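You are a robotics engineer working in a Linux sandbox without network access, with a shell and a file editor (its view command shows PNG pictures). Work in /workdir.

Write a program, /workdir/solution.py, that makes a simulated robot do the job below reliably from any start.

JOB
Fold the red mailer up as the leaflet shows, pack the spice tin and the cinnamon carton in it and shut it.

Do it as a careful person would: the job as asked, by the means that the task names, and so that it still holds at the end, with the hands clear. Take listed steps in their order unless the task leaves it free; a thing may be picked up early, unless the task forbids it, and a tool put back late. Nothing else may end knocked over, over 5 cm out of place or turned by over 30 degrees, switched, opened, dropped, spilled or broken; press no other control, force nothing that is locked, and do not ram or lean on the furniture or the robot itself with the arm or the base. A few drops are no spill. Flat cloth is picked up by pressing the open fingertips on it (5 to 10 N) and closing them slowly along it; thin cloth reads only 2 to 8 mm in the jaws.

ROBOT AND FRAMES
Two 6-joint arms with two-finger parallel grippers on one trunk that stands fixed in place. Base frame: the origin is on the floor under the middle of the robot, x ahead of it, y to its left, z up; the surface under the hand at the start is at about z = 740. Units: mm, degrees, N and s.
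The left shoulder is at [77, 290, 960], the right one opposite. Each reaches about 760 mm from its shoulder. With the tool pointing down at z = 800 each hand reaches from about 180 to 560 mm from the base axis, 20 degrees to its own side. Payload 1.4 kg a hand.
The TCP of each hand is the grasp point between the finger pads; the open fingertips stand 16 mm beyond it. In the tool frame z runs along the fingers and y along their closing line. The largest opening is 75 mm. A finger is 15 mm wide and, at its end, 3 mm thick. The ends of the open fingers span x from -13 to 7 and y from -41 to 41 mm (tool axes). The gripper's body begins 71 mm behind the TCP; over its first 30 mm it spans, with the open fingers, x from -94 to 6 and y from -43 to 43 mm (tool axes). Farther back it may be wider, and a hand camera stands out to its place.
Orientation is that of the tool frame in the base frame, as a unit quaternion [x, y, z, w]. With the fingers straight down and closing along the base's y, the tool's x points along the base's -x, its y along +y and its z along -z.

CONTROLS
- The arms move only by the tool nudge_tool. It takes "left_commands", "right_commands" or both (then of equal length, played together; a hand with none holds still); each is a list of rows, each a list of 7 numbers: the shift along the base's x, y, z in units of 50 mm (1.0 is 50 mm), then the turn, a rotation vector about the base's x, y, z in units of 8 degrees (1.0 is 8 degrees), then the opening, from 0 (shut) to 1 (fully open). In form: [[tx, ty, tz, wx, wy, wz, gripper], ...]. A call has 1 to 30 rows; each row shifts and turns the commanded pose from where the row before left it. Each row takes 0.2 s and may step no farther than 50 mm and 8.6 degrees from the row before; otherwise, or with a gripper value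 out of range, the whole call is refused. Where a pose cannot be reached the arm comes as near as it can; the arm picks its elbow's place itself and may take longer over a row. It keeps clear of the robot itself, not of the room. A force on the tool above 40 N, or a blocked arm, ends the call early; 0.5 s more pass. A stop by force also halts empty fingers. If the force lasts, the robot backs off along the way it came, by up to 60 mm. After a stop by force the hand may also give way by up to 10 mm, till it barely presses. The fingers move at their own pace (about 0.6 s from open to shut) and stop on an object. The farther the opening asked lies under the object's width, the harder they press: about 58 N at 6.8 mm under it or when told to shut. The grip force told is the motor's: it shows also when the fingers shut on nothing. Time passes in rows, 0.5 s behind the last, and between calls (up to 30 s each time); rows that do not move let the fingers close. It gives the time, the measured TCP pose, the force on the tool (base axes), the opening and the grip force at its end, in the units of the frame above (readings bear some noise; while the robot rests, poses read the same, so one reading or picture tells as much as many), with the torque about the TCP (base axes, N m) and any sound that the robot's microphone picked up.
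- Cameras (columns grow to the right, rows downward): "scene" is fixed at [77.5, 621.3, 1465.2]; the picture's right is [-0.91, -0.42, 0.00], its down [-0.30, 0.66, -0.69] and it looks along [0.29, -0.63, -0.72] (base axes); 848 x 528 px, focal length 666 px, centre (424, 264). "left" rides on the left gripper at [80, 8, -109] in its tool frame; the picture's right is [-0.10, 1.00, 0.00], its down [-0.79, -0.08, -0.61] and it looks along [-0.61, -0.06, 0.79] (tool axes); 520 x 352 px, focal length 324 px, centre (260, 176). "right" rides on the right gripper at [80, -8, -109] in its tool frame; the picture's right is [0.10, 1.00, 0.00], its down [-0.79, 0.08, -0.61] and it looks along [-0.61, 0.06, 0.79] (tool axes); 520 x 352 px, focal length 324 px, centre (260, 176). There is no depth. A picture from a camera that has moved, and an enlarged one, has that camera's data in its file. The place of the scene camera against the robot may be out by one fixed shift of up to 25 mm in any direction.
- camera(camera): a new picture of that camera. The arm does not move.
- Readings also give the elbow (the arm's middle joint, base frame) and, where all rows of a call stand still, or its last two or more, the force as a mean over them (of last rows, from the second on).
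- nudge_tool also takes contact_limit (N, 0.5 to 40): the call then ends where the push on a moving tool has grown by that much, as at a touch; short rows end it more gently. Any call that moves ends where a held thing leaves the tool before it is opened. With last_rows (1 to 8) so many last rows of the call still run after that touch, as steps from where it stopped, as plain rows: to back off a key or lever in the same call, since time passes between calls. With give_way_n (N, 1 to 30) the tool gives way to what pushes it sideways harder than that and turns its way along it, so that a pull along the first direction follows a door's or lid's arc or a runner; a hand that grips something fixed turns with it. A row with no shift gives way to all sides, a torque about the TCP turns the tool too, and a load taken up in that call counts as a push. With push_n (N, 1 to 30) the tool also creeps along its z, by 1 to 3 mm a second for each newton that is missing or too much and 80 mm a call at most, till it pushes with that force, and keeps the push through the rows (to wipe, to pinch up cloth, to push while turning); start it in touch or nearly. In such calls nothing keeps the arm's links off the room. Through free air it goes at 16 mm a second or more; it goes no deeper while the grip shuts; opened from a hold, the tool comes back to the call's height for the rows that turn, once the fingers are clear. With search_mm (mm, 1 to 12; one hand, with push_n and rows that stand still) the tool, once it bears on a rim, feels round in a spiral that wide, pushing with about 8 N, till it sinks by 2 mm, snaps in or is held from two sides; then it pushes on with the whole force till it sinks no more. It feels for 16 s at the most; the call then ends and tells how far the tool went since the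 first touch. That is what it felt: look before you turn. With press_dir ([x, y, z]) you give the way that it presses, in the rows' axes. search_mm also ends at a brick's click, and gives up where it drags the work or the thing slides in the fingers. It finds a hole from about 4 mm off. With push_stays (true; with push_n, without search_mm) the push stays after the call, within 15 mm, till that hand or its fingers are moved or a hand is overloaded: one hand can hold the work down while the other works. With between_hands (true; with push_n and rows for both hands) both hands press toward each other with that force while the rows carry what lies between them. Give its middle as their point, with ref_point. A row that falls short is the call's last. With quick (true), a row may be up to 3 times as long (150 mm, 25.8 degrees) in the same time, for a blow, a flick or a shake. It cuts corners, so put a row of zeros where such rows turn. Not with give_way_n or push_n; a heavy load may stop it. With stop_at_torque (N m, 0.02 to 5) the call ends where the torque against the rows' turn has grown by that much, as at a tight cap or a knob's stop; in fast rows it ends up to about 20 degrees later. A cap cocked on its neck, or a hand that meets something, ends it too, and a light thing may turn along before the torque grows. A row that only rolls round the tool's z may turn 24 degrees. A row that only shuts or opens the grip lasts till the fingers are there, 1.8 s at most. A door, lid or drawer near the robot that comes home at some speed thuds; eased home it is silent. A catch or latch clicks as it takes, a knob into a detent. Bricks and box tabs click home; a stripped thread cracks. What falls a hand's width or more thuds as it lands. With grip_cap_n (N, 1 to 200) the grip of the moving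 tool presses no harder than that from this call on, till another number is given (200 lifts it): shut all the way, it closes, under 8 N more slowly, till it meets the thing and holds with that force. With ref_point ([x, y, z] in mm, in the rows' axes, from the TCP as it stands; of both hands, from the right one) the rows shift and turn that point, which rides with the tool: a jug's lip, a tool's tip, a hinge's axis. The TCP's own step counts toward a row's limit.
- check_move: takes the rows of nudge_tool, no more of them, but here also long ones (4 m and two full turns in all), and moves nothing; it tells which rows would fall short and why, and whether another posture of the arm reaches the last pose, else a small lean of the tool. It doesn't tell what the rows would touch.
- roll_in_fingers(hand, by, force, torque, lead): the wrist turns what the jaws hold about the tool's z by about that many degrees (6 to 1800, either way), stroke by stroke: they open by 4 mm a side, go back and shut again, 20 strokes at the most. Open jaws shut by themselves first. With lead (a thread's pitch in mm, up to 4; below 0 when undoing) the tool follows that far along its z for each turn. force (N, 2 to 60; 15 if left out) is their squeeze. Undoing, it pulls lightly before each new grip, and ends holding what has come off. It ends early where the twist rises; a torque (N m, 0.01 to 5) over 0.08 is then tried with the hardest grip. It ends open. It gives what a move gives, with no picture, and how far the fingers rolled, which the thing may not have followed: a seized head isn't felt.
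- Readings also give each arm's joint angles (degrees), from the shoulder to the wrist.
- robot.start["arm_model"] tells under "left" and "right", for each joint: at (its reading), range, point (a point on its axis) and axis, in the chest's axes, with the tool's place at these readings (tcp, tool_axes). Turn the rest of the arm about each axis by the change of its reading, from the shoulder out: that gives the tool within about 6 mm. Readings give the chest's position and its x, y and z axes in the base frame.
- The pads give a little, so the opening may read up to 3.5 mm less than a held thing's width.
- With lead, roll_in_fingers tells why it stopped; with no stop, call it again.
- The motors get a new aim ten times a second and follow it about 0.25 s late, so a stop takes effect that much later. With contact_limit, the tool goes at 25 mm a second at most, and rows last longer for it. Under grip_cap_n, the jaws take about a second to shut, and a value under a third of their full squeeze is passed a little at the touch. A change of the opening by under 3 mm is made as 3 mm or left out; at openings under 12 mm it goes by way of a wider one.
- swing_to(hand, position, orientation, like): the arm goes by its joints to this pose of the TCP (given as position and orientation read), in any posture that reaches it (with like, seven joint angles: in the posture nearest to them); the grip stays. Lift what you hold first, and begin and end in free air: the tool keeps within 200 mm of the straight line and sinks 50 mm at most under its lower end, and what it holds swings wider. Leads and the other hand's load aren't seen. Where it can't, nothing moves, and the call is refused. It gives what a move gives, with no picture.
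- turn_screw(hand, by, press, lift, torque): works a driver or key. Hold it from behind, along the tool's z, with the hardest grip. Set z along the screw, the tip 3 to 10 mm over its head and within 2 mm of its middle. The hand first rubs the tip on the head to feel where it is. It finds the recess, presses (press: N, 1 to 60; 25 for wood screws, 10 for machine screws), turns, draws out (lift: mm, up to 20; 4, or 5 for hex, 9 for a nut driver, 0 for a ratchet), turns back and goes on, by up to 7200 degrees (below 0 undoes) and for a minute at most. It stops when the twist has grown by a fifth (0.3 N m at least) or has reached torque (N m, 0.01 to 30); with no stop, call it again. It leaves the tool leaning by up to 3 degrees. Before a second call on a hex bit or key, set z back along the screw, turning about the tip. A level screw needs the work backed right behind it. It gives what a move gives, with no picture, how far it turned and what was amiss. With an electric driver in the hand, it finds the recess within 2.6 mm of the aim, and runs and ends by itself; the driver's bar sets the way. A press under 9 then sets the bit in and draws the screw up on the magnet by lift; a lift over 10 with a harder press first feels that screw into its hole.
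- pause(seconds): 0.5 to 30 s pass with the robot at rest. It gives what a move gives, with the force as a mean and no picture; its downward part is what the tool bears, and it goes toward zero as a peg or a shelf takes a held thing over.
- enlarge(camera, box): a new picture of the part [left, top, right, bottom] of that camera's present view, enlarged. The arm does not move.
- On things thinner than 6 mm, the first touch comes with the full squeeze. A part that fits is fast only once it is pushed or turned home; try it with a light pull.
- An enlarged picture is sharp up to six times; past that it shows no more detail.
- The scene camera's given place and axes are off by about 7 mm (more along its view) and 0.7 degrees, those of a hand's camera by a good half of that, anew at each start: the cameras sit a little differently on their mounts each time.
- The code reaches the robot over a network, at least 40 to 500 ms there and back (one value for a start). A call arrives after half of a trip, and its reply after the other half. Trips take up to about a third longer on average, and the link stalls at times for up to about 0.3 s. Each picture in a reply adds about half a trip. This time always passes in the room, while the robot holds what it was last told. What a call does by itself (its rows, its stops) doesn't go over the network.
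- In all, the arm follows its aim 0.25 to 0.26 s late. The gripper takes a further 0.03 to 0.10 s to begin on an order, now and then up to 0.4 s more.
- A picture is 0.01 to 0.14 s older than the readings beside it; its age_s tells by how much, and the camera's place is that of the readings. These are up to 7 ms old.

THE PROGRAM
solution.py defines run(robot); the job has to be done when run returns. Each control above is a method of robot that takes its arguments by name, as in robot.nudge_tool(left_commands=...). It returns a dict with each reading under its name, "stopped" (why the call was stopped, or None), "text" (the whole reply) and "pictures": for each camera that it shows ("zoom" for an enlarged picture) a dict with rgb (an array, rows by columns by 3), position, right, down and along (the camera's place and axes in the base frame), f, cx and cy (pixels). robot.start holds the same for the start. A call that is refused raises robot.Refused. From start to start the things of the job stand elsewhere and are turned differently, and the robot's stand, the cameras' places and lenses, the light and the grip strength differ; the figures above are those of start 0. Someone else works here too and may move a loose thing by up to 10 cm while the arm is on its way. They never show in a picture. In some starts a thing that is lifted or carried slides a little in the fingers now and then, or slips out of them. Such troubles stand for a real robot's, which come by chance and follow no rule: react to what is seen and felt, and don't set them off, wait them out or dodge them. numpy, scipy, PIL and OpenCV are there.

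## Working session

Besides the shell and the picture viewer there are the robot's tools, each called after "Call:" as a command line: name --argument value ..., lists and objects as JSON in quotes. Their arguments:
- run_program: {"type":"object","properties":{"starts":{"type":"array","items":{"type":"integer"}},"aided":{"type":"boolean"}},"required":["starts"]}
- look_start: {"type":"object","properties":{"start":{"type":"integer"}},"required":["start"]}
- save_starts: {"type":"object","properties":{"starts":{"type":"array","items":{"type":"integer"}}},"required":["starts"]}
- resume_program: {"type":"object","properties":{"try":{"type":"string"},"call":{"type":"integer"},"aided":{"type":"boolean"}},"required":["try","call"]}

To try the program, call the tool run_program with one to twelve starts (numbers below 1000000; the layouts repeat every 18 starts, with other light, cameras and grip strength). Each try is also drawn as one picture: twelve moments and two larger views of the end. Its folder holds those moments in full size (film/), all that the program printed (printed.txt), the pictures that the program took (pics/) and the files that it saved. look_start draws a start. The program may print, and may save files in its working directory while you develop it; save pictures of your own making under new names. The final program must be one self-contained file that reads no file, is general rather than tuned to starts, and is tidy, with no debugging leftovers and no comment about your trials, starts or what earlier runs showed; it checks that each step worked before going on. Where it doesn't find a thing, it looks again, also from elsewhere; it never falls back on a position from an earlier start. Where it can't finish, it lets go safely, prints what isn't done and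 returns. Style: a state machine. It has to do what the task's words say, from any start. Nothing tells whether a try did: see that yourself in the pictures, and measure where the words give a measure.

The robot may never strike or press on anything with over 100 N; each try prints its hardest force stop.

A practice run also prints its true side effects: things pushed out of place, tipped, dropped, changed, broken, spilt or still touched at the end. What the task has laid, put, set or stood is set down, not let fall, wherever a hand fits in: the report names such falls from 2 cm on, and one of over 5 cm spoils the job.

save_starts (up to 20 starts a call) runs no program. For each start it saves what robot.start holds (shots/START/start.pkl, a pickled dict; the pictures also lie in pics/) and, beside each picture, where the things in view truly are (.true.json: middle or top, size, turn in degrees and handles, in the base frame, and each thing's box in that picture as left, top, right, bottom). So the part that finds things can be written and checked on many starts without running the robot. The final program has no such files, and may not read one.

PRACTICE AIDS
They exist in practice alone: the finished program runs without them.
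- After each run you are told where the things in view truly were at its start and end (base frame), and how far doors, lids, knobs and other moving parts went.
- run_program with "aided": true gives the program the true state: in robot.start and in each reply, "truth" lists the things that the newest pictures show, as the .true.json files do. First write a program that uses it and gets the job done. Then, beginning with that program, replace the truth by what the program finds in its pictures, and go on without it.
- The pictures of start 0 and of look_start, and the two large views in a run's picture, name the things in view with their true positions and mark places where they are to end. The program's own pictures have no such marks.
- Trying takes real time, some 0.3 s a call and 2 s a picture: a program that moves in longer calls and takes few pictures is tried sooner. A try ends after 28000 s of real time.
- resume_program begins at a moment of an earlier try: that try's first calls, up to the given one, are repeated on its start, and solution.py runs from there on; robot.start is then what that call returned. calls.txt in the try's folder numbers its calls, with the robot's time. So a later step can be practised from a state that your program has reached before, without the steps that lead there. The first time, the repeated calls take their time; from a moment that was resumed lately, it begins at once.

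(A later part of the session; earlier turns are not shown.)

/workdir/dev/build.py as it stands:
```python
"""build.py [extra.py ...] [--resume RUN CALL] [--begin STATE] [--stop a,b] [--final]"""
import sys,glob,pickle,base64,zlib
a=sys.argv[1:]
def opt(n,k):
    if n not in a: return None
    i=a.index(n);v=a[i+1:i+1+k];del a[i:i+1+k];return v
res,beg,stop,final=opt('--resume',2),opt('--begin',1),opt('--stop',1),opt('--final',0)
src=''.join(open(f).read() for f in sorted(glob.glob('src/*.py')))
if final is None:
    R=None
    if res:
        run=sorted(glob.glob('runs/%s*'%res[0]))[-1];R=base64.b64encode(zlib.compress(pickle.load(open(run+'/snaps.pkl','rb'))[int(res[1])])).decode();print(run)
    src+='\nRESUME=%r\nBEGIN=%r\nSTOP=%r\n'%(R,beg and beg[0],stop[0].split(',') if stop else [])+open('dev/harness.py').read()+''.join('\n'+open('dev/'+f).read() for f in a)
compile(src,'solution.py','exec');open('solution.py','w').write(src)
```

Call:
resume_program --try "089_start107" --call 182 --aided true

```text
start 107: the program ran to its end; ended at 533 s after 35 calls; force stops 0; side effects: parcel front is still touched; picture: runs/091_start107/film.png
truly, at the start (base frame, mm): red mailer middle [380.0, -160.0, 741.0], turned -94.0 degrees; spice tin middle [325.0, 228.0, 750.0], turned -57.0 degrees; red mailer inside top [384.0, -161.0, 743.0], turned -94.0 degrees; cinnamon carton middle [441.0, -566.0, 750.0], turned -82.0 degrees; red mailer right front ear middle [283.0, -276.0, 741.0], turned to -0.0 degrees (shut 90.0, open 0.0); red mailer left front ear middle [298.0, -34.0, 741.0], turned to -0.0 degrees (shut 90.0, open 0.0); red mailer right outer wall middle [372.0, -291.0, 741.0], turned to -0.0 degrees (shut 90.0, open 0.0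); red mailer right wall top middle [370.0, -327.0, 741.0], turned to 0.0 degrees (shut 90.0, open 0.0); red mailer front wall middle [289.0, -155.0, 741.0], turned to 0.0 degrees (shut 90.0, open 0.0); red mailer left outer wall middle [389.0, -30.0, 741.0], turned to -0.0 degrees (shut 90.0, open 0.0); red mailer right inner wall middle [368.0, -362.0, 741.0], turned to 0.0 degrees (shut 90.0, open 0.0); red mailer left wall top middle [391.0, 6.0, 741.0], turned to 0.0 degrees (shut 90.0, open 0.0); red mailer left inner wall middle [393.0, 41.0, 741.0], turned to 0.0 degrees (shut 90.0, open 0.0); red mailer right back ear middle [463.0, -287.0, 741.0], turned to 0.0 degrees (shut 90.0, open 0.0); red mailer back wall middle [472.0, -166.0, 741.0], turned to -0.0 degrees (shut 90.0, open 0.0); red mailer left back ear middle [478.0, -45.0, 741.0], turned to 0.0 degrees (shut 90.0, open 0.0)
truly, at the end (base frame, mm): red mailer middle [366.0, 7.0, 742.0], turned -88.0 degrees; spice tin middle [311.0, 344.0, 750.0], turned 3.0 degrees; red mailer inside top [370.0, 8.0, 743.0], turned -88.0 degrees; cinnamon carton middle [441.0, -566.0, 750.0], turned -82.0 degrees; red mailer right front ear middle [334.0, -87.0, 774.0], turned to 93.7 degrees (shut 90.0, open 0.0); red mailer front wall middle [305.0, 6.0, 774.0], turned to 86.0 degrees (shut 90.0, open 0.0); red mailer left lid wing middle [426.0, 121.0, 865.0], turned to -0.8 degrees (shut 90.0, open 0.0); red mailer left wall top middle [363.0, 103.0, 807.0], turned to 89.8 degrees (shut 90.0, open 0.0); red mailer right outer wall middle [370.0, -123.0, 742.0], turned to 0.7 degrees (shut 90.0, open 0.0); red mailer right back ear middle [403.0, -91.0, 774.0], turned to 80.7 degrees (shut 90.0, open 0.0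); red mailer left inner wall middle [363.0, 99.0, 775.0], turned to 89.6 degrees (shut 90.0, open 0.0); red mailer left outer wall middle [363.0, 106.0, 774.0], turned to 89.6 degrees (shut 90.0, open 0.0); red mailer lid middle [429.0, 9.0, 864.0], turned to 0.0 degrees (shut 90.0, open 0.0); red mailer left front ear middle [328.0, 102.0, 774.0], turned to 89.5 degrees (shut 90.0, open 0.0); red mailer left back ear middle [397.0, 104.0, 774.0], turned to 89.5 degrees (shut 90.0, open 0.0); red mailer right wall top middle [371.0, -159.0, 742.0], turned to 0.1 degrees (shut 90.0, open 0.0)
truly, parts that move: red mailer right front ear turns from 90 (shut) to 0 (open) degrees: -0 at the start, -1.4 to 161.5 on the way, 93.7 at the end; red mailer left front ear turns from 90 (shut) to 0 (open) degrees: -0 at the start, -0 to 160.1 on the way, 89.5 at the end; red mailer right outer wall turns from 90 (shut) to 0 (open) degrees: -0 at the start, -0 to 8.8 on the way, 0.7 at the end; red mailer right wall top turns from 90 (shut) to 0 (open) degrees: 0 at the start, 0 to 0.3 on the way, 0.1 at the end; red mailer front wall turns from 90 (shut) to 0 (open) degrees: 0 at the start, 0 to 105.2 on the way, 86 at the end; red mailer left outer wall turns from 90 (shut) to 0 (open) degrees: -0 at the start, -0.1 to 90.6 on the way, 89.6 at the end; red mailer right inner wall turns from 90 (shut) to 0 (open) degrees: 0 at the start, 0 to 0.1 on the way, 0 at the end; red mailer left wall top turns from 90 (shut) to 0 (open) degrees: 0 at the start, -0.7 to 95.5 on the way, 89.8 at the end
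@184 ear 23.989666711607125
again {'centre': 3, 'bend_back': 2, 'crease_back': 2, 'left_ears': 2, 'left_wall': 2}
```

```bash
cd /workdir && cp -r src /tmp/src_092 && python3 dev/build.py
```

```text
(no output)
```

Call:
run_program --starts '[108,110,112,115,116,117,118,120,121,123,124,125]' --aided true

```text
start 108: the program ran to its end; ended at 854 s after 331 calls; force stops 0; side effects: none; picture: runs/092_start108/film.png
truly, at the start (base frame, mm): red mailer middle [329.0, -13.0, 741.0], turned -80.0 degrees; spice tin middle [394.0, 370.0, 750.0], turned -121.0 degrees; red mailer inside top [333.0, -12.0, 743.0], turned -80.0 degrees; cinnamon carton middle [460.0, -387.0, 750.0], turned -71.0 degrees; red mailer right wall top middle [357.0, -177.0, 741.0], turned to 0.0 degrees (shut 90.0, open 0.0); red mailer right outer wall middle [351.0, -142.0, 741.0], turned to -0.0 degrees (shut 90.0, open 0.0); red mailer right inner wall middle [363.0, -212.0, 741.0], turned to 0.0 degrees (shut 90.0, open 0.0); red mailer right back ear middle [438.0, -117.0, 741.0], turned to 0.0 degrees (shut 90.0, open 0.0); red mailer right front ear middle [260.0, -148.0, 741.0], turned to -0.0 degrees (shut 90.0, open 0.0); red mailer left wall top middle [301.0, 152.0, 741.0], turned to 0.0 degrees (shut 90.0, open 0.0); red mailer left outer wall middle [307.0, 116.0, 741.0], turned to -0.0 degrees (shut 90.0, open 0.0); red mailer left inner wall middle [295.0, 186.0, 741.0], turned to 0.0 degrees (shut 90.0, open 0.0); red mailer back wall middle [420.0, 2.0, 741.0], turned to -0.0 degrees (shut 90.0, open 0.0); red mailer front wall middle [239.0, -28.0, 741.0], turned to 0.0 degrees (shut 90.0, open 0.0); red mailer right lid wing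 middle [527.0, -92.0, 741.0], turned to 0.0 degrees (shut 90.0, open 0.0); red mailer left front ear middle [220.0, 92.0, 741.0], turned to -0.0 degrees (shut 90.0, open 0.0)
truly, at the end (base frame, mm): red mailer right wall top middle [395.0, -103.0, 806.0], turned to 91.5 degrees (shut 90.0, open 0.0); red mailer left wall top middle [393.0, 87.0, 806.0], turned to 91.2 degrees (shut 90.0, open 0.0); red mailer right lid wing middle [395.0, -93.0, 780.0], turned to 95.4 degrees (shut 90.0, open 0.0); red mailer left lid wing middle [394.0, 77.0, 780.0], turned to 94.1 degrees (shut 90.0, open 0.0); red mailer right outer wall middle [395.0, -107.0, 774.0], turned to 89.6 degrees (shut 90.0, open 0.0); red mailer left outer wall middle [393.0, 91.0, 774.0], turned to 89.6 degrees (shut 90.0, open 0.0); red mailer right inner wall middle [395.0, -99.0, 774.0], turned to 87.9 degrees (shut 90.0, open 0.0); red mailer left inner wall middle [393.0, 83.0, 774.0], turned to 88.1 degrees (shut 90.0, open 0.0); red mailer lid middle [394.0, -8.0, 804.0], turned to 91.2 degrees (shut 90.0, open 0.0); red mailer back wall middle [452.0, -8.0, 774.0], turned to 91.1 degrees (shut 90.0, open 0.0); red mailer front wall middle [335.0, -8.0, 774.0], turned to 89.2 degrees (shut 90.0, open 0.0); red mailer tuck flap middle [338.0, -8.0, 773.0], turned to 88.5 degrees (shut 90.0, open 0.0); leaflet middle [731.0, 0.0, 873.0], turned -90.0 degrees
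truly, parts that move: red mailer right wall top turns from 90 (shut) to 0 (open) degrees: 0 at the start, -0.6 to 99.1 on the way, 91.5 at the end; red mailer right outer wall turns from 90 (shut) to 0 (open) degrees: -0 at the start, -0.5 to 90.4 on the way, 89.6 at the end; red mailer right inner wall turns from 90 (shut) to 0 (open) degrees: 0 at the start, 0 to 107.9 on the way, 87.9 at the end; red mailer right back ear turns from 90 (shut) to 0 (open) degrees: 0 at the start, -34.9 to 149.3 on the way, 89.5 at the end; red mailer right front ear turns from 90 (shut) to 0 (open) degrees: -0 at the start, -0 to 157.2 on the way, 89.5 at the end; red mailer left wall top turns from 90 (shut) to 0 (open) degrees: 0 at the start, 0 to 98 on the way, 91.2 at the end; red mailer left outer wall turns from 90 (shut) to 0 (open) degrees: -0 at the start, -0 to 90.4 on the way, 89.6 at the end; red mailer left inner wall turns from 90 (shut) to 0 (open) degrees: 0 at the start, 0 to 106.8 on the way, 88.1 at the end
@331 The mailer is folded, packed and shut.

start 110: the program ran to its end; ended at 612 s after 281 calls; force stops 1, the hardest at 40 N; side effects: parcel front is still touched; picture: runs/092_start110/film.png
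truly, at the start (base frame, mm): red mailer middle [276.0, 40.0, 741.0], turned -69.0 degrees; spice tin middle [394.0, 360.0, 750.0], turned -165.0 degrees; red mailer inside top [280.0, 42.0, 743.0], turned -69.0 degrees; cinnamon carton middle [405.0, -292.0, 750.0], turned 107.0 degrees; red mailer right front ear middle [235.0, -105.0, 741.0], turned to -0.0 degrees (shut 90.0, open 0.0); red mailer right outer wall middle [323.0, -82.0, 741.0], turned to -0.0 degrees (shut 90.0, open 0.0); red mailer left back ear middle [317.0, 186.0, 741.0], turned to 0.0 degrees (shut 90.0, open 0.0); red mailer right wall top middle [336.0, -116.0, 741.0], turned to 0.0 degrees (shut 90.0, open 0.0); red mailer left outer wall middle [229.0, 162.0, 741.0], turned to -0.0 degrees (shut 90.0, open 0.0); red mailer left wall top middle [216.0, 196.0, 741.0], turned to 0.0 degrees (shut 90.0, open 0.0); red mailer front wall middle [191.0, 7.0, 741.0], turned to 0.0 degrees (shut 90.0, open 0.0); red mailer right inner wall middle [349.0, -148.0, 741.0], turned to 0.0 degrees (shut 90.0, open 0.0); red mailer left inner wall middle [204.0, 229.0, 741.0], turned to 0.0 degrees (shut 90.0, open 0.0); red mailer right back ear middle [404.0, -41.0, 741.0], turned to 0.0 degrees (shut 90.0, open 0.0); red mailer left lid wing middle [406.0, 209.0, 741.0], turned to 0.0 degrees (shut 90.0, open 0.0); red mailer back wall middle [362.0, 73.0, 741.0], turned to -0.0 degrees (shut 90.0, open 0.0)
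truly, at the end (base frame, mm): red mailer middle [386.0, 4.0, 744.0], turned -91.0 degrees; spice tin middle [394.0, 360.0, 750.0], turned -165.0 degrees; cinnamon carton middle [395.0, -356.0, 750.0], turned 47.0 degrees; red mailer front wall middle [326.0, 5.0, 774.0], turned to 89.6 degrees (shut 90.0, open 0.0); red mailer left outer wall middle [387.0, 102.0, 776.0], turned to 89.6 degrees (shut 90.0, open 0.0); red mailer left wall top middle [386.0, 99.0, 809.0], turned to 89.8 degrees (shut 90.0, open 0.0); red mailer right lid wing middle [437.0, -109.0, 869.0], turned to 0.1 degrees (shut 90.0, open 0.0); red mailer back wall middle [444.0, 2.0, 779.0], turned to 90.2 degrees (shut 90.0, open 0.0); red mailer right wall top middle [381.0, -135.0, 798.0], turned to 52.2 degrees (shut 90.0, open 0.0); red mailer left lid wing middle [441.0, 113.0, 869.0], turned to 3.3 degrees (shut 90.0, open 0.0); red mailer right inner wall middle [381.0, -103.0, 808.0], turned to 63.3 degrees (shut 90.0, open 0.0); red mailer lid middle [440.0, 2.0, 868.0], turned to 0.3 degrees (shut 90.0, open 0.0); red mailer right outer wall middle [382.0, -115.0, 769.0], turned to 51.3 degrees (shut 90.0, open 0.0); red mailer right back ear middle [415.0, -94.0, 776.0], turned to 87.0 degrees (shut 90.0, open 0.0); red mailer tuck flap middle [436.0, 2.0, 954.0], turned to -0.6 degrees (shut 90.0, open 0.0); leaflet middle [731.0, 50.0, 873.0], turned -90.0 degrees
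truly, parts that move: red mailer right front ear turns from 90 (shut) to 0 (open) degrees: -0 at the start, -0 to 158.9 on the way, 88.6 at the end; red mailer right outer wall turns from 90 (shut) to 0 (open) degrees: -0 at the start, -0.5 to 90.4 on the way, 51.3 at the end; red mailer left back ear turns from 90 (shut) to 0 (open) degrees: 0 at the start, -24 to 154.8 on the way, 89.5 at the end; red mailer right wall top turns from 90 (shut) to 0 (open) degrees: 0 at the start, -0.7 to 99.1 on the way, 52.2 at the end; red mailer left outer wall turns from 90 (shut) to 0 (open) degrees: -0 at the start, -0 to 90.5 on the way, 89.6 at the end; red mailer left wall top turns from 90 (shut) to 0 (open) degrees: 0 at the start, 0 to 98.3 on the way, 89.8 at the end; red mailer front wall turns from 90 (shut) to 0 (open) degrees: 0 at the start, 0 to 102.2 on the way, 89.6 at the end; red mailer right inner wall turns from 90 (shut) to 0 (open) degrees: 0 at the start, -0.1 to 109.2 on the way, 63.3 at the end
@192 Could not lock the right wall: a move ended early: stopped in row 3 (left hand): the force on the tool passed its limit at 40 N (the readings are from
@211 Could not lock the right wall: the mailer is not where it should be
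@228 Could not lock the right wall: the mailer is not where it should be
@245 Could not lock the right wall: the mailer is not where it should be
@262 Could not lock the right wall: the mailer is not where it should be
@281 Could not lock the right wall: the mailer is not where it should be
again {'right_wall': 6}

start 112: the program ran to its end; ended at 836 s after 357 calls; force stops 0; side effects: none; picture: runs/092_start112/film.png
truly, at the start (base frame, mm): red mailer middle [432.0, 31.0, 741.0], turned -79.0 degrees; spice tin middle [591.0, 270.0, 750.0], turned 146.0 degrees; red mailer inside top [436.0, 32.0, 743.0], turned -79.0 degrees; cinnamon carton middle [561.0, -371.0, 750.0], turned 145.0 degrees; red mailer left inner wall middle [394.0, 229.0, 741.0], turned to 0.0 degrees (shut 90.0, open 0.0); red mailer left wall top middle [401.0, 195.0, 741.0], turned to 0.0 degrees (shut 90.0, open 0.0); red mailer left front ear middle [321.0, 133.0, 741.0], turned to -0.0 degrees (shut 90.0, open 0.0); red mailer left outer wall middle [407.0, 159.0, 741.0], turned to -0.0 degrees (shut 90.0, open 0.0); red mailer right inner wall middle [471.0, -168.0, 741.0], turned to 0.0 degrees (shut 90.0, open 0.0)
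truly, at the end (base frame, mm): red mailer right wall top middle [383.0, -98.0, 807.0], turned to 90.1 degrees (shut 90.0, open 0.0); red mailer left wall top middle [381.0, 93.0, 807.0], turned to 88.0 degrees (shut 90.0, open 0.0); red mailer right lid wing middle [384.0, -87.0, 780.0], turned to 95.9 degrees (shut 90.0, open 0.0); red mailer right outer wall middle [383.0, -101.0, 774.0], turned to 89.6 degrees (shut 90.0, open 0.0); red mailer left lid wing middle [382.0, 82.0, 780.0], turned to 96.6 degrees (shut 90.0, open 0.0); red mailer right inner wall middle [383.0, -94.0, 775.0], turned to 89.3 degrees (shut 90.0, open 0.0); red mailer left outer wall middle [381.0, 96.0, 774.0], turned to 89.6 degrees (shut 90.0, open 0.0); red mailer left inner wall middle [381.0, 89.0, 775.0], turned to 91.3 degrees (shut 90.0, open 0.0); red mailer lid middle [382.0, -2.0, 804.0], turned to 91.3 degrees (shut 90.0, open 0.0); red mailer back wall middle [440.0, -2.0, 774.0], turned to 91.0 degrees (shut 90.0, open 0.0); red mailer front wall middle [323.0, -3.0, 774.0], turned to 89.3 degrees (shut 90.0, open 0.0); red mailer tuck flap middle [326.0, -3.0, 773.0], turned to 88.3 degrees (shut 90.0, open 0.0)
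truly, parts that move: red mailer left inner wall turns from 90 (shut) to 0 (open) degrees: 0 at the start, 0 to 111.8 on the way, 91.3 at the end; red mailer left wall top turns from 90 (shut) to 0 (open) degrees: 0 at the start, 0 to 97.2 on the way, 88 at the end; red mailer left front ear turns from 90 (shut) to 0 (open) degrees: -0 at the start, -0 to 161.9 on the way, 89.5 at the end; red mailer left outer wall turns from 90 (shut) to 0 (open) degrees: -0 at the start, -0 to 90.4 on the way, 89.6 at the end; red mailer right inner wall turns from 90 (shut) to 0 (open) degrees: 0 at the start, 0 to 108.4 on the way, 89.3 at the end; red mailer right front ear turns from 90 (shut) to 0 (open) degrees: -0 at the start, -1.4 to 158.8 on the way, 89.5 at the end; red mailer front wall turns from 90 (shut) to 0 (open) degrees: 0 at the start, 0 to 103.2 on the way, 89.3 at the end; red mailer right outer wall turns from 90 (shut) to 0 (open) degrees: -0 at the start, -0.9 to 90.4 on the way, 89.6 at the end
@224 Could not pack the cinnamon carton: the cinnamon carton is not in the jaws
@357 The mailer is folded, packed and shut.
again {'pack_carton': 3}

start 115: the program ran to its end; ended at 773 s after 357 calls; force stops 0; side effects: none; picture: runs/092_start115/film.png
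truly, at the start (base frame, mm): red mailer middle [309.0, 7.0, 741.0], turned -110.0 degrees; spice tin middle [447.0, 278.0, 750.0], turned 23.0 degrees; red mailer inside top [313.0, 6.0, 743.0], turned -110.0 degrees; cinnamon carton middle [341.0, -311.0, 750.0], turned 76.0 degrees; red mailer right outer wall middle [264.0, -116.0, 741.0], turned to -0.0 degrees (shut 90.0, open 0.0); red mailer right back ear middle [352.0, -138.0, 741.0], turned to 0.0 degrees (shut 90.0, open 0.0); red mailer right wall top middle [252.0, -149.0, 741.0], turned to 0.0 degrees (shut 90.0, open 0.0); red mailer right inner wall middle [240.0, -182.0, 741.0], turned to 0.0 degrees (shut 90.0, open 0.0); red mailer back wall middle [396.0, -24.0, 741.0], turned to -0.0 degrees (shut 90.0, open 0.0); red mailer right front ear middle [183.0, -75.0, 741.0], turned to -0.0 degrees (shut 90.0, open 0.0); red mailer right lid wing middle [442.0, -160.0, 741.0], turned to 0.0 degrees (shut 90.0, open 0.0); red mailer left outer wall middle [355.0, 130.0, 741.0], turned to -0.0 degrees (shut 90.0, open 0.0); red mailer left front ear middle [267.0, 152.0, 741.0], turned to -0.0 degrees (shut 90.0, open 0.0); red mailer left wall top middle [367.0, 164.0, 741.0], turned to 0.0 degrees (shut 90.0, open 0.0); red mailer front wall middle [224.0, 39.0, 741.0], turned to 0.0 degrees (shut 90.0, open 0.0); red mailer lid middle [480.0, -55.0, 741.0], turned to -0.0 degrees (shut 90.0, open 0.0)
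truly, at the end (base frame, mm): red mailer right wall top middle [400.0, -115.0, 807.0], turned to 90.0 degrees (shut 90.0, open 0.0); red mailer left wall top middle [405.0, 75.0, 806.0], turned to 90.8 degrees (shut 90.0, open 0.0); red mailer right lid wing middle [401.0, -105.0, 780.0], turned to 94.5 degrees (shut 90.0, open 0.0); red mailer left lid wing middle [406.0, 65.0, 780.0], turned to 95.4 degrees (shut 90.0, open 0.0); red mailer right outer wall middle [399.0, -118.0, 774.0], turned to 89.6 degrees (shut 90.0, open 0.0); red mailer right inner wall middle [400.0, -111.0, 775.0], turned to 89.4 degrees (shut 90.0, open 0.0); red mailer left outer wall middle [405.0, 79.0, 774.0], turned to 89.6 degrees (shut 90.0, open 0.0); red mailer left inner wall middle [405.0, 71.0, 774.0], turned to 88.6 degrees (shut 90.0, open 0.0); red mailer lid middle [403.0, -20.0, 804.0], turned to 91.1 degrees (shut 90.0, open 0.0); red mailer back wall middle [461.0, -22.0, 774.0], turned to 91.2 degrees (shut 90.0, open 0.0); red mailer front wall middle [343.0, -18.0, 774.0], turned to 89.2 degrees (shut 90.0, open 0.0); red mailer tuck flap middle [346.0, -18.0, 773.0], turned to 88.5 degrees (shut 90.0, open 0.0); leaflet middle [731.0, -17.0, 873.0], turned -90.0 degrees
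truly, parts that move: red mailer right outer wall turns from 90 (shut) to 0 (open) degrees: -0 at the start, -0 to 90.4 on the way, 89.6 at the end; red mailer right back ear turns from 90 (shut) to 0 (open) degrees: 0 at the start, -31.9 to 154.3 on the way, 89.5 at the end; red mailer right wall top turns from 90 (shut) to 0 (open) degrees: 0 at the start, 0 to 99.1 on the way, 90 at the end; red mailer right inner wall turns from 90 (shut) to 0 (open) degrees: 0 at the start, 0 to 107.1 on the way, 89.4 at the end; red mailer back wall turns from 90 (shut) to 0 (open) degrees: -0 at the start, -0 to 149.7 on the way, 91.2 at the end; red mailer right front ear turns from 90 (shut) to 0 (open) degrees: -0 at the start, -0 to 156.1 on the way, 89.5 at the end; red mailer right lid wing turns from 90 (shut) to 0 (open) degrees: 0 at the start, 0 to 166.1 on the way, 94.5 at the end; red mailer left outer wall turns from 90 (shut) to 0 (open) degrees: -0 at the start, -0.5 to 90.4 on the way, 89.6 at the end
@357 The mailer is folded, packed and shut.
again {'centre': 3}

start 116: the program ran to its end; ended at 839 s after 401 calls; force stops 0; side effects: none; picture: runs/092_start116/film.png
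truly, at the start (base frame, mm): red mailer middle [352.0, -23.0, 741.0], turned -55.0 degrees; spice tin middle [304.0, 250.0, 750.0], turned -39.0 degrees; red mailer inside top [355.0, -21.0, 743.0], turned -55.0 degrees; cinnamon carton middle [360.0, -345.0, 750.0], turned -44.0 degrees; red mailer left outer wall middle [277.0, 84.0, 741.0], turned to -0.0 degrees (shut 90.0, open 0.0); red mailer left back ear middle [356.0, 128.0, 741.0], turned to 0.0 degrees (shut 90.0, open 0.0); red mailer left wall top middle [256.0, 114.0, 741.0], turned to 0.0 degrees (shut 90.0, open 0.0); red mailer left inner wall middle [236.0, 143.0, 741.0], turned to 0.0 degrees (shut 90.0, open 0.0); red mailer left front ear middle [209.0, 25.0, 741.0], turned to -0.0 degrees (shut 90.0, open 0.0); red mailer back wall middle [427.0, 30.0, 741.0], turned to -0.0 degrees (shut 90.0, open 0.0); red mailer left lid wing middle [437.0, 173.0, 741.0], turned to 0.0 degrees (shut 90.0, open 0.0); red mailer right front ear middle [348.0, -174.0, 741.0], turned to -0.0 degrees (shut 90.0, open 0.0); red mailer front wall middle [277.0, -75.0, 741.0], turned to 0.0 degrees (shut 90.0, open 0.0); red mailer lid middle [501.0, 81.0, 741.0], turned to -0.0 degrees (shut 90.0, open 0.0); red mailer right outer wall middle [427.0, -130.0, 741.0], turned to -0.0 degrees (shut 90.0, open 0.0); red mailer right wall top middle [448.0, -159.0, 741.0], turned to 0.0 degrees (shut 90.0, open 0.0)
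truly, at the end (base frame, mm): red mailer left wall top middle [400.0, 86.0, 807.0], turned to 88.5 degrees (shut 90.0, open 0.0); red mailer right wall top middle [395.0, -104.0, 807.0], turned to 88.9 degrees (shut 90.0, open 0.0); red mailer left lid wing middle [401.0, 76.0, 780.0], turned to 93.5 degrees (shut 90.0, open 0.0); red mailer left outer wall middle [400.0, 90.0, 774.0], turned to 89.6 degrees (shut 90.0, open 0.0); red mailer right lid wing middle [396.0, -94.0, 780.0], turned to 95.4 degrees (shut 90.0, open 0.0); red mailer left inner wall middle [400.0, 82.0, 775.0], turned to 90.9 degrees (shut 90.0, open 0.0); red mailer right outer wall middle [395.0, -107.0, 774.0], turned to 89.6 degrees (shut 90.0, open 0.0); red mailer right inner wall middle [395.0, -100.0, 775.0], turned to 90.4 degrees (shut 90.0, open 0.0); red mailer lid middle [398.0, -9.0, 804.0], turned to 91.1 degrees (shut 90.0, open 0.0); red mailer back wall middle [456.0, -11.0, 774.0], turned to 91.2 degrees (shut 90.0, open 0.0); red mailer tuck flap middle [341.0, -7.0, 773.0], turned to 88.5 degrees (shut 90.0, open 0.0); red mailer front wall middle [338.0, -7.0, 774.0], turned to 89.2 degrees (shut 90.0, open 0.0); leaflet middle [781.0, -50.0, 873.0], turned -90.0 degrees
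truly, parts that move: red mailer left outer wall turns from 90 (shut) to 0 (open) degrees: -0 at the start, -0 to 90.6 on the way, 89.6 at the end; red mailer left back ear turns from 90 (shut) to 0 (open) degrees: 0 at the start, -32.9 to 140.9 on the way, 89.5 at the end; red mailer left wall top turns from 90 (shut) to 0 (open) degrees: 0 at the start, 0 to 96.8 on the way, 88.5 at the end; red mailer left inner wall turns from 90 (shut) to 0 (open) degrees: 0 at the start, 0 to 108.8 on the way, 90.9 at the end; red mailer left front ear turns from 90 (shut) to 0 (open) degrees: -0 at the start, -0 to 161.5 on the way, 89.5 at the end; red mailer back wall turns from 90 (shut) to 0 (open) degrees: -0 at the start, -0.1 to 149.9 on the way, 91.2 at the end; red mailer left lid wing turns from 90 (shut) to 0 (open) degrees: 0 at the start, 0 to 163.6 on the way, 93.5 at the end; red mailer right front ear turns from 90 (shut) to 0 (open) degrees: -0 at the start, -9.1 to 158.3 on the way, 89.5 at the end
@241 Could not pack the spice tin: the spice tin is not in the jaws
@401 The mailer is folded, packed and shut.
again {'centre': 3, 'crease_back': 2, 'pack_tin': 4}

start 117: the program ran to its end; ended at 760 s after 374 calls; force stops 0; side effects: none; picture: runs/092_start117/film.png
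truly, at the start (base frame, mm): red mailer middle [291.0, 43.0, 741.0], turned -97.0 degrees; spice tin middle [266.0, 325.0, 750.0], turned 164.0 degrees; red mailer inside top [295.0, 42.0, 743.0], turned -97.0 degrees; cinnamon carton middle [524.0, -256.0, 750.0], turned -109.0 degrees; red mailer left inner wall middle [316.0, 244.0, 741.0], turned to 0.0 degrees (shut 90.0, open 0.0); red mailer left wall top middle [312.0, 209.0, 741.0], turned to 0.0 degrees (shut 90.0, open 0.0); red mailer right back ear middle [365.0, -89.0, 741.0], turned to 0.0 degrees (shut 90.0, open 0.0); red mailer right outer wall middle [274.0, -87.0, 741.0], turned to -0.0 degrees (shut 90.0, open 0.0); red mailer right wall top middle [270.0, -123.0, 741.0], turned to 0.0 degrees (shut 90.0, open 0.0); red mailer left outer wall middle [307.0, 173.0, 741.0], turned to -0.0 degrees (shut 90.0, open 0.0); red mailer right inner wall middle [265.0, -158.0, 741.0], turned to 0.0 degrees (shut 90.0, open 0.0); red mailer left back ear middle [395.0, 152.0, 741.0], turned to 0.0 degrees (shut 90.0, open 0.0); red mailer left front ear middle [217.0, 175.0, 741.0], turned to -0.0 degrees (shut 90.0, open 0.0); red mailer right lid wing middle [457.0, -90.0, 741.0], turned to 0.0 degrees (shut 90.0, open 0.0); red mailer back wall middle [382.0, 31.0, 741.0], turned to -0.0 degrees (shut 90.0, open 0.0); red mailer right front ear middle [186.0, -66.0, 741.0], turned to -0.0 degrees (shut 90.0, open 0.0)
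truly, at the end (base frame, mm): red mailer left wall top middle [384.0, 85.0, 807.0], turned to 88.9 degrees (shut 90.0, open 0.0); red mailer right wall top middle [381.0, -106.0, 807.0], turned to 89.9 degrees (shut 90.0, open 0.0); red mailer left lid wing middle [385.0, 74.0, 780.0], turned to 95.1 degrees (shut 90.0, open 0.0); red mailer left outer wall middle [384.0, 88.0, 774.0], turned to 89.6 degrees (shut 90.0, open 0.0); red mailer left inner wall middle [384.0, 81.0, 775.0], turned to 90.5 degrees (shut 90.0, open 0.0); red mailer right lid wing middle [382.0, -96.0, 780.0], turned to 94.9 degrees (shut 90.0, open 0.0); red mailer right outer wall middle [381.0, -109.0, 774.0], turned to 89.6 degrees (shut 90.0, open 0.0); red mailer lid middle [383.0, -11.0, 804.0], turned to 91.1 degrees (shut 90.0, open 0.0); red mailer right inner wall middle [381.0, -102.0, 775.0], turned to 89.4 degrees (shut 90.0, open 0.0); red mailer back wall middle [441.0, -12.0, 774.0], turned to 91.2 degrees (shut 90.0, open 0.0); red mailer tuck flap middle [326.0, -10.0, 773.0], turned to 88.5 degrees (shut 90.0, open 0.0); red mailer front wall middle [323.0, -10.0, 774.0], turned to 89.2 degrees (shut 90.0, open 0.0); leaflet middle [733.0, 2.0, 873.0], turned -90.0 degrees
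truly, parts that move: red mailer left inner wall turns from 90 (shut) to 0 (open) degrees: 0 at the start, 0 to 109.2 on the way, 90.5 at the end; red mailer left wall top turns from 90 (shut) to 0 (open) degrees: 0 at the start, -0.6 to 98.4 on the way, 88.9 at the end; red mailer right back ear turns from 90 (shut) to 0 (open) degrees: 0 at the start, -21.2 to 153.9 on the way, 89.5 at the end; red mailer right outer wall turns from 90 (shut) to 0 (open) degrees: -0 at the start, -0 to 90.4 on the way, 89.6 at the end; red mailer right wall top turns from 90 (shut) to 0 (open) degrees: 0 at the start, 0 to 99.5 on the way, 89.9 at the end; red mailer left outer wall turns from 90 (shut) to 0 (open) degrees: -0 at the start, -0 to 90.4 on the way, 89.6 at the end; red mailer right inner wall turns from 90 (shut) to 0 (open) degrees: 0 at the start, 0 to 108.7 on the way, 89.4 at the end; red mailer left back ear turns from 90 (shut) to 0 (open) degrees: 0 at the start, -23.5 to 152 on the way, 89.5 at the end
@374 The mailer is folded, packed and shut.
again {'centre': 3}

start 118: the program ran to its end; ended at 761 s after 385 calls; force stops 0; side effects: none; picture: runs/092_start118/film.png
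truly, at the start (base frame, mm): red mailer middle [279.0, -103.0, 741.0], turned -58.0 degrees; spice tin middle [295.0, 206.0, 750.0], turned -59.0 degrees; red mailer inside top [282.0, -100.0, 743.0], turned -58.0 degrees; cinnamon carton middle [358.0, -393.0, 750.0], turned 128.0 degrees; red mailer left back ear middle [290.0, 48.0, 741.0], turned to 0.0 degrees (shut 90.0, open 0.0); red mailer left outer wall middle [209.0, 8.0, 741.0], turned to -0.0 degrees (shut 90.0, open 0.0); red mailer left wall top middle [189.0, 38.0, 741.0], turned to 0.0 degrees (shut 90.0, open 0.0); red mailer left inner wall middle [171.0, 68.0, 741.0], turned to 0.0 degrees (shut 90.0, open 0.0); red mailer left lid wing middle [373.0, 89.0, 741.0], turned to 0.0 degrees (shut 90.0, open 0.0); red mailer back wall middle [356.0, -54.0, 741.0], turned to -0.0 degrees (shut 90.0, open 0.0); red mailer right front ear middle [267.0, -253.0, 741.0], turned to -0.0 degrees (shut 90.0, open 0.0); red mailer lid middle [432.0, -6.0, 741.0], turned to -0.0 degrees (shut 90.0, open 0.0); red mailer right wall top middle [368.0, -244.0, 741.0], turned to 0.0 degrees (shut 90.0, open 0.0); red mailer right outer wall middle [349.0, -213.0, 741.0], turned to -0.0 degrees (shut 90.0, open 0.0); red mailer right inner wall middle [387.0, -273.0, 741.0], turned to 0.0 degrees (shut 90.0, open 0.0); red mailer front wall middle [201.0, -151.0, 741.0], turned to 0.0 degrees (shut 90.0, open 0.0)
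truly, at the end (base frame, mm): red mailer left wall top middle [381.0, 80.0, 807.0], turned to 89.7 degrees (shut 90.0, open 0.0); red mailer right wall top middle [372.0, -110.0, 806.0], turned to 91.1 degrees (shut 90.0, open 0.0); red mailer left lid wing middle [381.0, 70.0, 780.0], turned to 94.7 degrees (shut 90.0, open 0.0); red mailer left outer wall middle [381.0, 84.0, 774.0], turned to 89.6 degrees (shut 90.0, open 0.0); red mailer left inner wall middle [381.0, 77.0, 775.0], turned to 89.7 degrees (shut 90.0, open 0.0); red mailer right lid wing middle [373.0, -100.0, 780.0], turned to 94.4 degrees (shut 90.0, open 0.0); red mailer right outer wall middle [372.0, -113.0, 774.0], turned to 89.6 degrees (shut 90.0, open 0.0); red mailer right inner wall middle [372.0, -106.0, 774.0], turned to 88.3 degrees (shut 90.0, open 0.0); red mailer lid middle [377.0, -15.0, 804.0], turned to 91.1 degrees (shut 90.0, open 0.0); red mailer back wall middle [435.0, -17.0, 774.0], turned to 91.2 degrees (shut 90.0, open 0.0); red mailer tuck flap middle [320.0, -12.0, 773.0], turned to 88.5 degrees (shut 90.0, open 0.0); red mailer front wall middle [317.0, -12.0, 774.0], turned to 89.2 degrees (shut 90.0, open 0.0); leaflet middle [731.0, -100.0, 873.0], turned -90.0 degrees
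truly, parts that move: red mailer left back ear turns from 90 (shut) to 0 (open) degrees: 0 at the start, -35.4 to 148 on the way, 89.5 at the end; red mailer left outer wall turns from 90 (shut) to 0 (open) degrees: -0 at the start, -0.4 to 90.4 on the way, 89.6 at the end; red mailer left wall top turns from 90 (shut) to 0 (open) degrees: 0 at the start, -0.7 to 98.9 on the way, 89.7 at the end; red mailer left inner wall turns from 90 (shut) to 0 (open) degrees: 0 at the start, 0 to 109.9 on the way, 89.7 at the end; red mailer left lid wing turns from 90 (shut) to 0 (open) degrees: 0 at the start, -1.3 to 165.3 on the way, 94.7 at the end; red mailer back wall turns from 90 (shut) to 0 (open) degrees: -0 at the start, -0.1 to 149.8 on the way, 91.2 at the end; red mailer right front ear turns from 90 (shut) to 0 (open) degrees: -0 at the start, -1.3 to 159.8 on the way, 89.5 at the end; red mailer lid turns from 90 (shut) to 0 (open) degrees: -0 at the start, -5.3 to 91.2 on the way, 91.1 at the end
@252 Could not pack the cinnamon carton: a move ended early: stopped in row 5 (right hand): the held thing left the tool; the commanded pose is now the mea
@385 The mailer is folded, packed and shut.
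again {'lay_blank': 3, 'pack_carton': 3}

start 120: the program ran to its end; ended at 722 s after 329 calls; force stops 0; side effects: none; picture: runs/092_start120/film.png
truly, at the start (base frame, mm): red mailer middle [424.0, 90.0, 741.0], turned -72.0 degrees; spice tin middle [533.0, 431.0, 750.0], turned -173.0 degrees; red mailer inside top [427.0, 92.0, 743.0], turned -72.0 degrees; cinnamon carton middle [651.0, -188.0, 750.0], turned -6.0 degrees; red mailer left inner wall middle [360.0, 282.0, 741.0], turned to 0.0 degrees (shut 90.0, open 0.0); red mailer left wall top middle [371.0, 249.0, 741.0], turned to 0.0 degrees (shut 90.0, open 0.0); red mailer left outer wall middle [382.0, 215.0, 741.0], turned to -0.0 degrees (shut 90.0, open 0.0); red mailer left front ear middle [300.0, 177.0, 741.0], turned to -0.0 degrees (shut 90.0, open 0.0); red mailer left back ear middle [471.0, 234.0, 741.0], turned to 0.0 degrees (shut 90.0, open 0.0); red mailer right inner wall middle [487.0, -102.0, 741.0], turned to 0.0 degrees (shut 90.0, open 0.0)
truly, at the end (base frame, mm): red mailer left wall top middle [400.0, 86.0, 807.0], turned to 89.4 degrees (shut 90.0, open 0.0); red mailer right wall top middle [397.0, -105.0, 807.0], turned to 90.1 degrees (shut 90.0, open 0.0); red mailer left lid wing middle [400.0, 76.0, 780.0], turned to 94.4 degrees (shut 90.0, open 0.0); red mailer left outer wall middle [400.0, 89.0, 774.0], turned to 89.6 degrees (shut 90.0, open 0.0); red mailer left inner wall middle [400.0, 82.0, 775.0], turned to 90.0 degrees (shut 90.0, open 0.0); red mailer right lid wing middle [398.0, -94.0, 780.0], turned to 95.4 degrees (shut 90.0, open 0.0); red mailer right outer wall middle [397.0, -108.0, 774.0], turned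 to 89.6 degrees (shut 90.0, open 0.0); red mailer right inner wall middle [397.0, -101.0, 775.0], turned to 89.3 degrees (shut 90.0, open 0.0); red mailer lid middle [399.0, -9.0, 804.0], turned to 91.2 degrees (shut 90.0, open 0.0); red mailer back wall middle [457.0, -10.0, 774.0], turned to 91.1 degrees (shut 90.0, open 0.0); red mailer tuck flap middle [342.0, -9.0, 773.0], turned to 88.5 degrees (shut 90.0, open 0.0); red mailer front wall middle [339.0, -9.0, 774.0], turned to 89.2 degrees (shut 90.0, open 0.0)
truly, parts that move: red mailer left inner wall turns from 90 (shut) to 0 (open) degrees: 0 at the start, -0.1 to 113 on the way, 90 at the end; red mailer left wall top turns from 90 (shut) to 0 (open) degrees: 0 at the start, 0 to 98.2 on the way, 89.4 at the end; red mailer left outer wall turns from 90 (shut) to 0 (open) degrees: -0 at the start, -0 to 90.4 on the way, 89.6 at the end; red mailer left front ear turns from 90 (shut) to 0 (open) degrees: -0 at the start, -0 to 154.3 on the way, 89.5 at the end; red mailer left back ear turns from 90 (shut) to 0 (open) degrees: 0 at the start, -32.2 to 143.8 on the way, 89.5 at the end; red mailer right inner wall turns from 90 (shut) to 0 (open) degrees: 0 at the start, 0 to 108 on the way, 89.3 at the end; red mailer front wall turns from 90 (shut) to 0 (open) degrees: 0 at the start, 0 to 102.6 on the way, 89.2 at the end; red mailer right front ear turns from 90 (shut) to 0 (open) degrees: -0 at the start, -3.7 to 157.4 on the way, 89.5 at the end
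@329 The mailer is folded, packed and shut.

start 121: the program ran to its end; ended at 905 s after 419 calls; force stops 0; side effects: none; picture: runs/092_start121/film.png
truly, at the start (base frame, mm): red mailer middle [464.0, 43.0, 741.0], turned -102.0 degrees; spice tin middle [570.0, 367.0, 750.0], turned 35.0 degrees; red mailer inside top [468.0, 42.0, 743.0], turned -102.0 degrees; cinnamon carton middle [623.0, -241.0, 750.0], turned -68.0 degrees; red mailer right inner wall middle [422.0, -155.0, 741.0], turned to 0.0 degrees (shut 90.0, open 0.0); red mailer left inner wall middle [506.0, 240.0, 741.0], turned to 0.0 degrees (shut 90.0, open 0.0); red mailer right wall top middle [430.0, -121.0, 741.0], turned to 0.0 degrees (shut 90.0, open 0.0); red mailer left front ear middle [401.0, 180.0, 741.0], turned to -0.0 degrees (shut 90.0, open 0.0)
truly, at the end (base frame, mm): red mailer right wall top middle [394.0, -97.0, 807.0], turned to 89.4 degrees (shut 90.0, open 0.0); red mailer left wall top middle [390.0, 94.0, 807.0], turned to 88.9 degrees (shut 90.0, open 0.0); red mailer right lid wing middle [394.0, -87.0, 780.0], turned to 94.6 degrees (shut 90.0, open 0.0); red mailer left lid wing middle [391.0, 83.0, 780.0], turned to 95.3 degrees (shut 90.0, open 0.0); red mailer right outer wall middle [394.0, -100.0, 774.0], turned to 89.6 degrees (shut 90.0, open 0.0); red mailer left outer wall middle [390.0, 97.0, 774.0], turned to 89.6 degrees (shut 90.0, open 0.0); red mailer right inner wall middle [394.0, -93.0, 775.0], turned to 90.0 degrees (shut 90.0, open 0.0); red mailer left inner wall middle [390.0, 90.0, 775.0], turned to 90.5 degrees (shut 90.0, open 0.0); red mailer lid middle [392.0, -2.0, 804.0], turned to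 91.2 degrees (shut 90.0, open 0.0); red mailer back wall middle [450.0, 0.0, 774.0], turned to 91.1 degrees (shut 90.0, open 0.0); red mailer front wall middle [333.0, -3.0, 774.0], turned to 89.2 degrees (shut 90.0, open 0.0); red mailer tuck flap middle [336.0, -3.0, 773.0], turned to 88.5 degrees (shut 90.0, open 0.0)
truly, parts that move: red mailer right inner wall turns from 90 (shut) to 0 (open) degrees: 0 at the start, 0 to 108.8 on the way, 90 at the end; red mailer left inner wall turns from 90 (shut) to 0 (open) degrees: 0 at the start, -0.1 to 108.8 on the way, 90.5 at the end; red mailer right wall top turns from 90 (shut) to 0 (open) degrees: 0 at the start, -0.7 to 99.5 on the way, 89.4 at the end; red mailer left front ear turns from 90 (shut) to 0 (open) degrees: -0 at the start, -0 to 160.5 on the way, 89.5 at the end; red mailer front wall turns from 90 (shut) to 0 (open) degrees: 0 at the start, 0 to 103.9 on the way, 89.2 at the end; red mailer right front ear turns from 90 (shut) to 0 (open) degrees: -0 at the start, -0 to 154.2 on the way, 89.5 at the end; red mailer right outer wall turns from 90 (shut) to 0 (open) degrees: -0 at the start, -0.4 to 90.4 on the way, 89.6 at the end; red mailer left outer wall turns from 90 (shut) to 0 (open) degrees: -0 at the start, -0 to 90.4 on the way, 89.6 at the end
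@419 The mailer is folded, packed and shut.
again {'lay_blank': 3, 'fold_tuck': 3}

start 123: the program ran to its end; ended at 747 s after 361 calls; force stops 0; side effects: none; picture: runs/092_start123/film.png
truly, at the start (base frame, mm): red mailer middle [335.0, 3.0, 741.0], turned -110.0 degrees; spice tin middle [456.0, 318.0, 750.0], turned 62.0 degrees; red mailer inside top [339.0, 2.0, 743.0], turned -110.0 degrees; cinnamon carton middle [412.0, -337.0, 750.0], turned 138.0 degrees; red mailer right outer wall middle [290.0, -120.0, 741.0], turned to -0.0 degrees (shut 90.0, open 0.0); red mailer left front ear middle [293.0, 148.0, 741.0], turned to -0.0 degrees (shut 90.0, open 0.0); red mailer right wall top middle [277.0, -153.0, 741.0], turned to 0.0 degrees (shut 90.0, open 0.0); red mailer right back ear middle [378.0, -142.0, 741.0], turned to 0.0 degrees (shut 90.0, open 0.0); red mailer left outer wall middle [381.0, 126.0, 741.0], turned to -0.0 degrees (shut 90.0, open 0.0); red mailer right inner wall middle [265.0, -186.0, 741.0], turned to 0.0 degrees (shut 90.0, open 0.0); red mailer left wall top middle [393.0, 160.0, 741.0], turned to 0.0 degrees (shut 90.0, open 0.0); red mailer front wall middle [250.0, 35.0, 741.0], turned to 0.0 degrees (shut 90.0, open 0.0); red mailer right front ear middle [209.0, -79.0, 741.0], turned to -0.0 degrees (shut 90.0, open 0.0); red mailer left inner wall middle [405.0, 193.0, 741.0], turned to 0.0 degrees (shut 90.0, open 0.0); red mailer back wall middle [421.0, -28.0, 741.0], turned to -0.0 degrees (shut 90.0, open 0.0); red mailer left back ear middle [462.0, 86.0, 741.0], turned to 0.0 degrees (shut 90.0, open 0.0)
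truly, at the end (base frame, mm): red mailer left wall top middle [387.0, 80.0, 807.0], turned to 89.8 degrees (shut 90.0, open 0.0); red mailer right wall top middle [394.0, -110.0, 807.0], turned to 90.2 degrees (shut 90.0, open 0.0); red mailer left lid wing middle [388.0, 70.0, 780.0], turned to 95.0 degrees (shut 90.0, open 0.0); red mailer left outer wall middle [386.0, 84.0, 774.0], turned to 89.6 degrees (shut 90.0, open 0.0); red mailer left inner wall middle [387.0, 76.0, 775.0], turned to 89.5 degrees (shut 90.0, open 0.0); red mailer right lid wing middle [394.0, -100.0, 780.0], turned to 94.5 degrees (shut 90.0, open 0.0); red mailer right outer wall middle [394.0, -113.0, 774.0], turned to 89.6 degrees (shut 90.0, open 0.0); red mailer right inner wall middle [393.0, -106.0, 775.0], turned to 89.2 degrees (shut 90.0, open 0.0); red mailer lid middle [390.0, -15.0, 804.0], turned to 91.3 degrees (shut 90.0, open 0.0); red mailer back wall middle [448.0, -13.0, 774.0], turned to 91.0 degrees (shut 90.0, open 0.0); red mailer front wall middle [331.0, -17.0, 774.0], turned to 89.3 degrees (shut 90.0, open 0.0); red mailer tuck flap middle [334.0, -17.0, 773.0], turned to 88.3 degrees (shut 90.0, open 0.0); leaflet middle [781.0, 0.0, 873.0], turned -90.0 degrees
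truly, parts that move: red mailer right outer wall turns from 90 (shut) to 0 (open) degrees: -0 at the start, -0 to 90.4 on the way, 89.6 at the end; red mailer left front ear turns from 90 (shut) to 0 (open) degrees: -0 at the start, -0 to 160 on the way, 89.5 at the end; red mailer right wall top turns from 90 (shut) to 0 (open) degrees: 0 at the start, 0 to 98.6 on the way, 90.2 at the end; red mailer right back ear turns from 90 (shut) to 0 (open) degrees: 0 at the start, -24.1 to 147.5 on the way, 89.5 at the end; red mailer left outer wall turns from 90 (shut) to 0 (open) degrees: -0 at the start, -0.3 to 90.5 on the way, 89.6 at the end; red mailer right inner wall turns from 90 (shut) to 0 (open) degrees: 0 at the start, -0.1 to 108.5 on the way, 89.2 at the end; red mailer left wall top turns from 90 (shut) to 0 (open) degrees: 0 at the start, -0.7 to 98.3 on the way, 89.8 at the end; red mailer front wall turns from 90 (shut) to 0 (open) degrees: 0 at the start, 0 to 103.7 on the way, 89.3 at the end
@26 Could not clear the way to the bench: a finger came down on the spice tin
@361 The mailer is folded, packed and shut.
again {'clear_way': 2, 'centre': 3}

start 124: the program ran to its end; ended at 829 s after 367 calls; force stops 0; side effects: none; picture: runs/092_start124/film.png
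truly, at the start (base frame, mm): red mailer middle [279.0, 127.0, 741.0], turned -56.0 degrees; spice tin middle [430.0, 529.0, 750.0], turned -48.0 degrees; red mailer inside top [282.0, 129.0, 743.0], turned -56.0 degrees; cinnamon carton middle [241.0, -218.0, 750.0], turned -167.0 degrees; red mailer right front ear middle [272.0, -24.0, 741.0], turned to -0.0 degrees (shut 90.0, open 0.0); red mailer left back ear middle [286.0, 277.0, 741.0], turned to 0.0 degrees (shut 90.0, open 0.0); red mailer right outer wall middle [352.0, 18.0, 741.0], turned to -0.0 degrees (shut 90.0, open 0.0); red mailer left outer wall middle [206.0, 235.0, 741.0], turned to -0.0 degrees (shut 90.0, open 0.0); red mailer left wall top middle [186.0, 265.0, 741.0], turned to 0.0 degrees (shut 90.0, open 0.0); red mailer right wall top middle [372.0, -12.0, 741.0], turned to 0.0 degrees (shut 90.0, open 0.0); red mailer left inner wall middle [166.0, 294.0, 741.0], turned to 0.0 degrees (shut 90.0, open 0.0); red mailer front wall middle [203.0, 76.0, 741.0], turned to 0.0 degrees (shut 90.0, open 0.0); red mailer left lid wing middle [368.0, 320.0, 741.0], turned to 0.0 degrees (shut 90.0, open 0.0); red mailer right inner wall middle [392.0, -41.0, 741.0], turned to 0.0 degrees (shut 90.0, open 0.0); red mailer back wall middle [355.0, 178.0, 741.0], turned to -0.0 degrees (shut 90.0, open 0.0); red mailer right back ear middle [422.0, 76.0, 741.0], turned to 0.0 degrees (shut 90.0, open 0.0)
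truly, at the end (base frame, mm): red mailer left wall top middle [374.0, 92.0, 807.0], turned to 89.7 degrees (shut 90.0, open 0.0); red mailer right wall top middle [369.0, -98.0, 807.0], turned to 90.0 degrees (shut 90.0, open 0.0); red mailer left lid wing middle [375.0, 81.0, 780.0], turned to 95.4 degrees (shut 90.0, open 0.0); red mailer left outer wall middle [374.0, 95.0, 774.0], turned to 89.6 degrees (shut 90.0, open 0.0); red mailer left inner wall middle [374.0, 88.0, 775.0], turned to 89.6 degrees (shut 90.0, open 0.0); red mailer right lid wing middle [370.0, -88.0, 780.0], turned to 95.4 degrees (shut 90.0, open 0.0); red mailer right outer wall middle [369.0, -102.0, 774.0], turned to 89.6 degrees (shut 90.0, open 0.0); red mailer right inner wall middle [369.0, -95.0, 775.0], turned to 89.4 degrees (shut 90.0, open 0.0); red mailer lid middle [372.0, -3.0, 804.0], turned to 91.1 degrees (shut 90.0, open 0.0); red mailer back wall middle [430.0, -5.0, 774.0], turned to 91.2 degrees (shut 90.0, open 0.0); red mailer tuck flap middle [315.0, -2.0, 773.0], turned to 88.5 degrees (shut 90.0, open 0.0); red mailer front wall middle [312.0, -2.0, 774.0], turned to 89.2 degrees (shut 90.0, open 0.0); leaflet middle [728.0, 121.0, 873.0], turned -92.0 degrees
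truly, parts that move: red mailer right front ear turns from 90 (shut) to 0 (open) degrees: -0 at the start, -3.6 to 157.5 on the way, 89.5 at the end; red mailer left back ear turns from 90 (shut) to 0 (open) degrees: 0 at the start, -32.9 to 146.6 on the way, 89.5 at the end; red mailer right outer wall turns from 90 (shut) to 0 (open) degrees: -0 at the start, -0.4 to 90.4 on the way, 89.6 at the end; red mailer left outer wall turns from 90 (shut) to 0 (open) degrees: -0 at the start, -0 to 90.4 on the way, 89.6 at the end; red mailer left wall top turns from 90 (shut) to 0 (open) degrees: 0 at the start, 0 to 98.6 on the way, 89.7 at the end; red mailer right wall top turns from 90 (shut) to 0 (open) degrees: 0 at the start, -0.7 to 99.1 on the way, 90 at the end; red mailer left inner wall turns from 90 (shut) to 0 (open) degrees: 0 at the start, -0.1 to 109.1 on the way, 89.6 at the end; red mailer front wall turns from 90 (shut) to 0 (open) degrees: 0 at the start, 0 to 103.4 on the way, 89.2 at the end
@367 The mailer is folded, packed and shut.
again {'centre': 3}

start 125: the program ran to its end; ended at 769 s after 355 calls; force stops 0; side effects: none; picture: runs/092_start125/film.png
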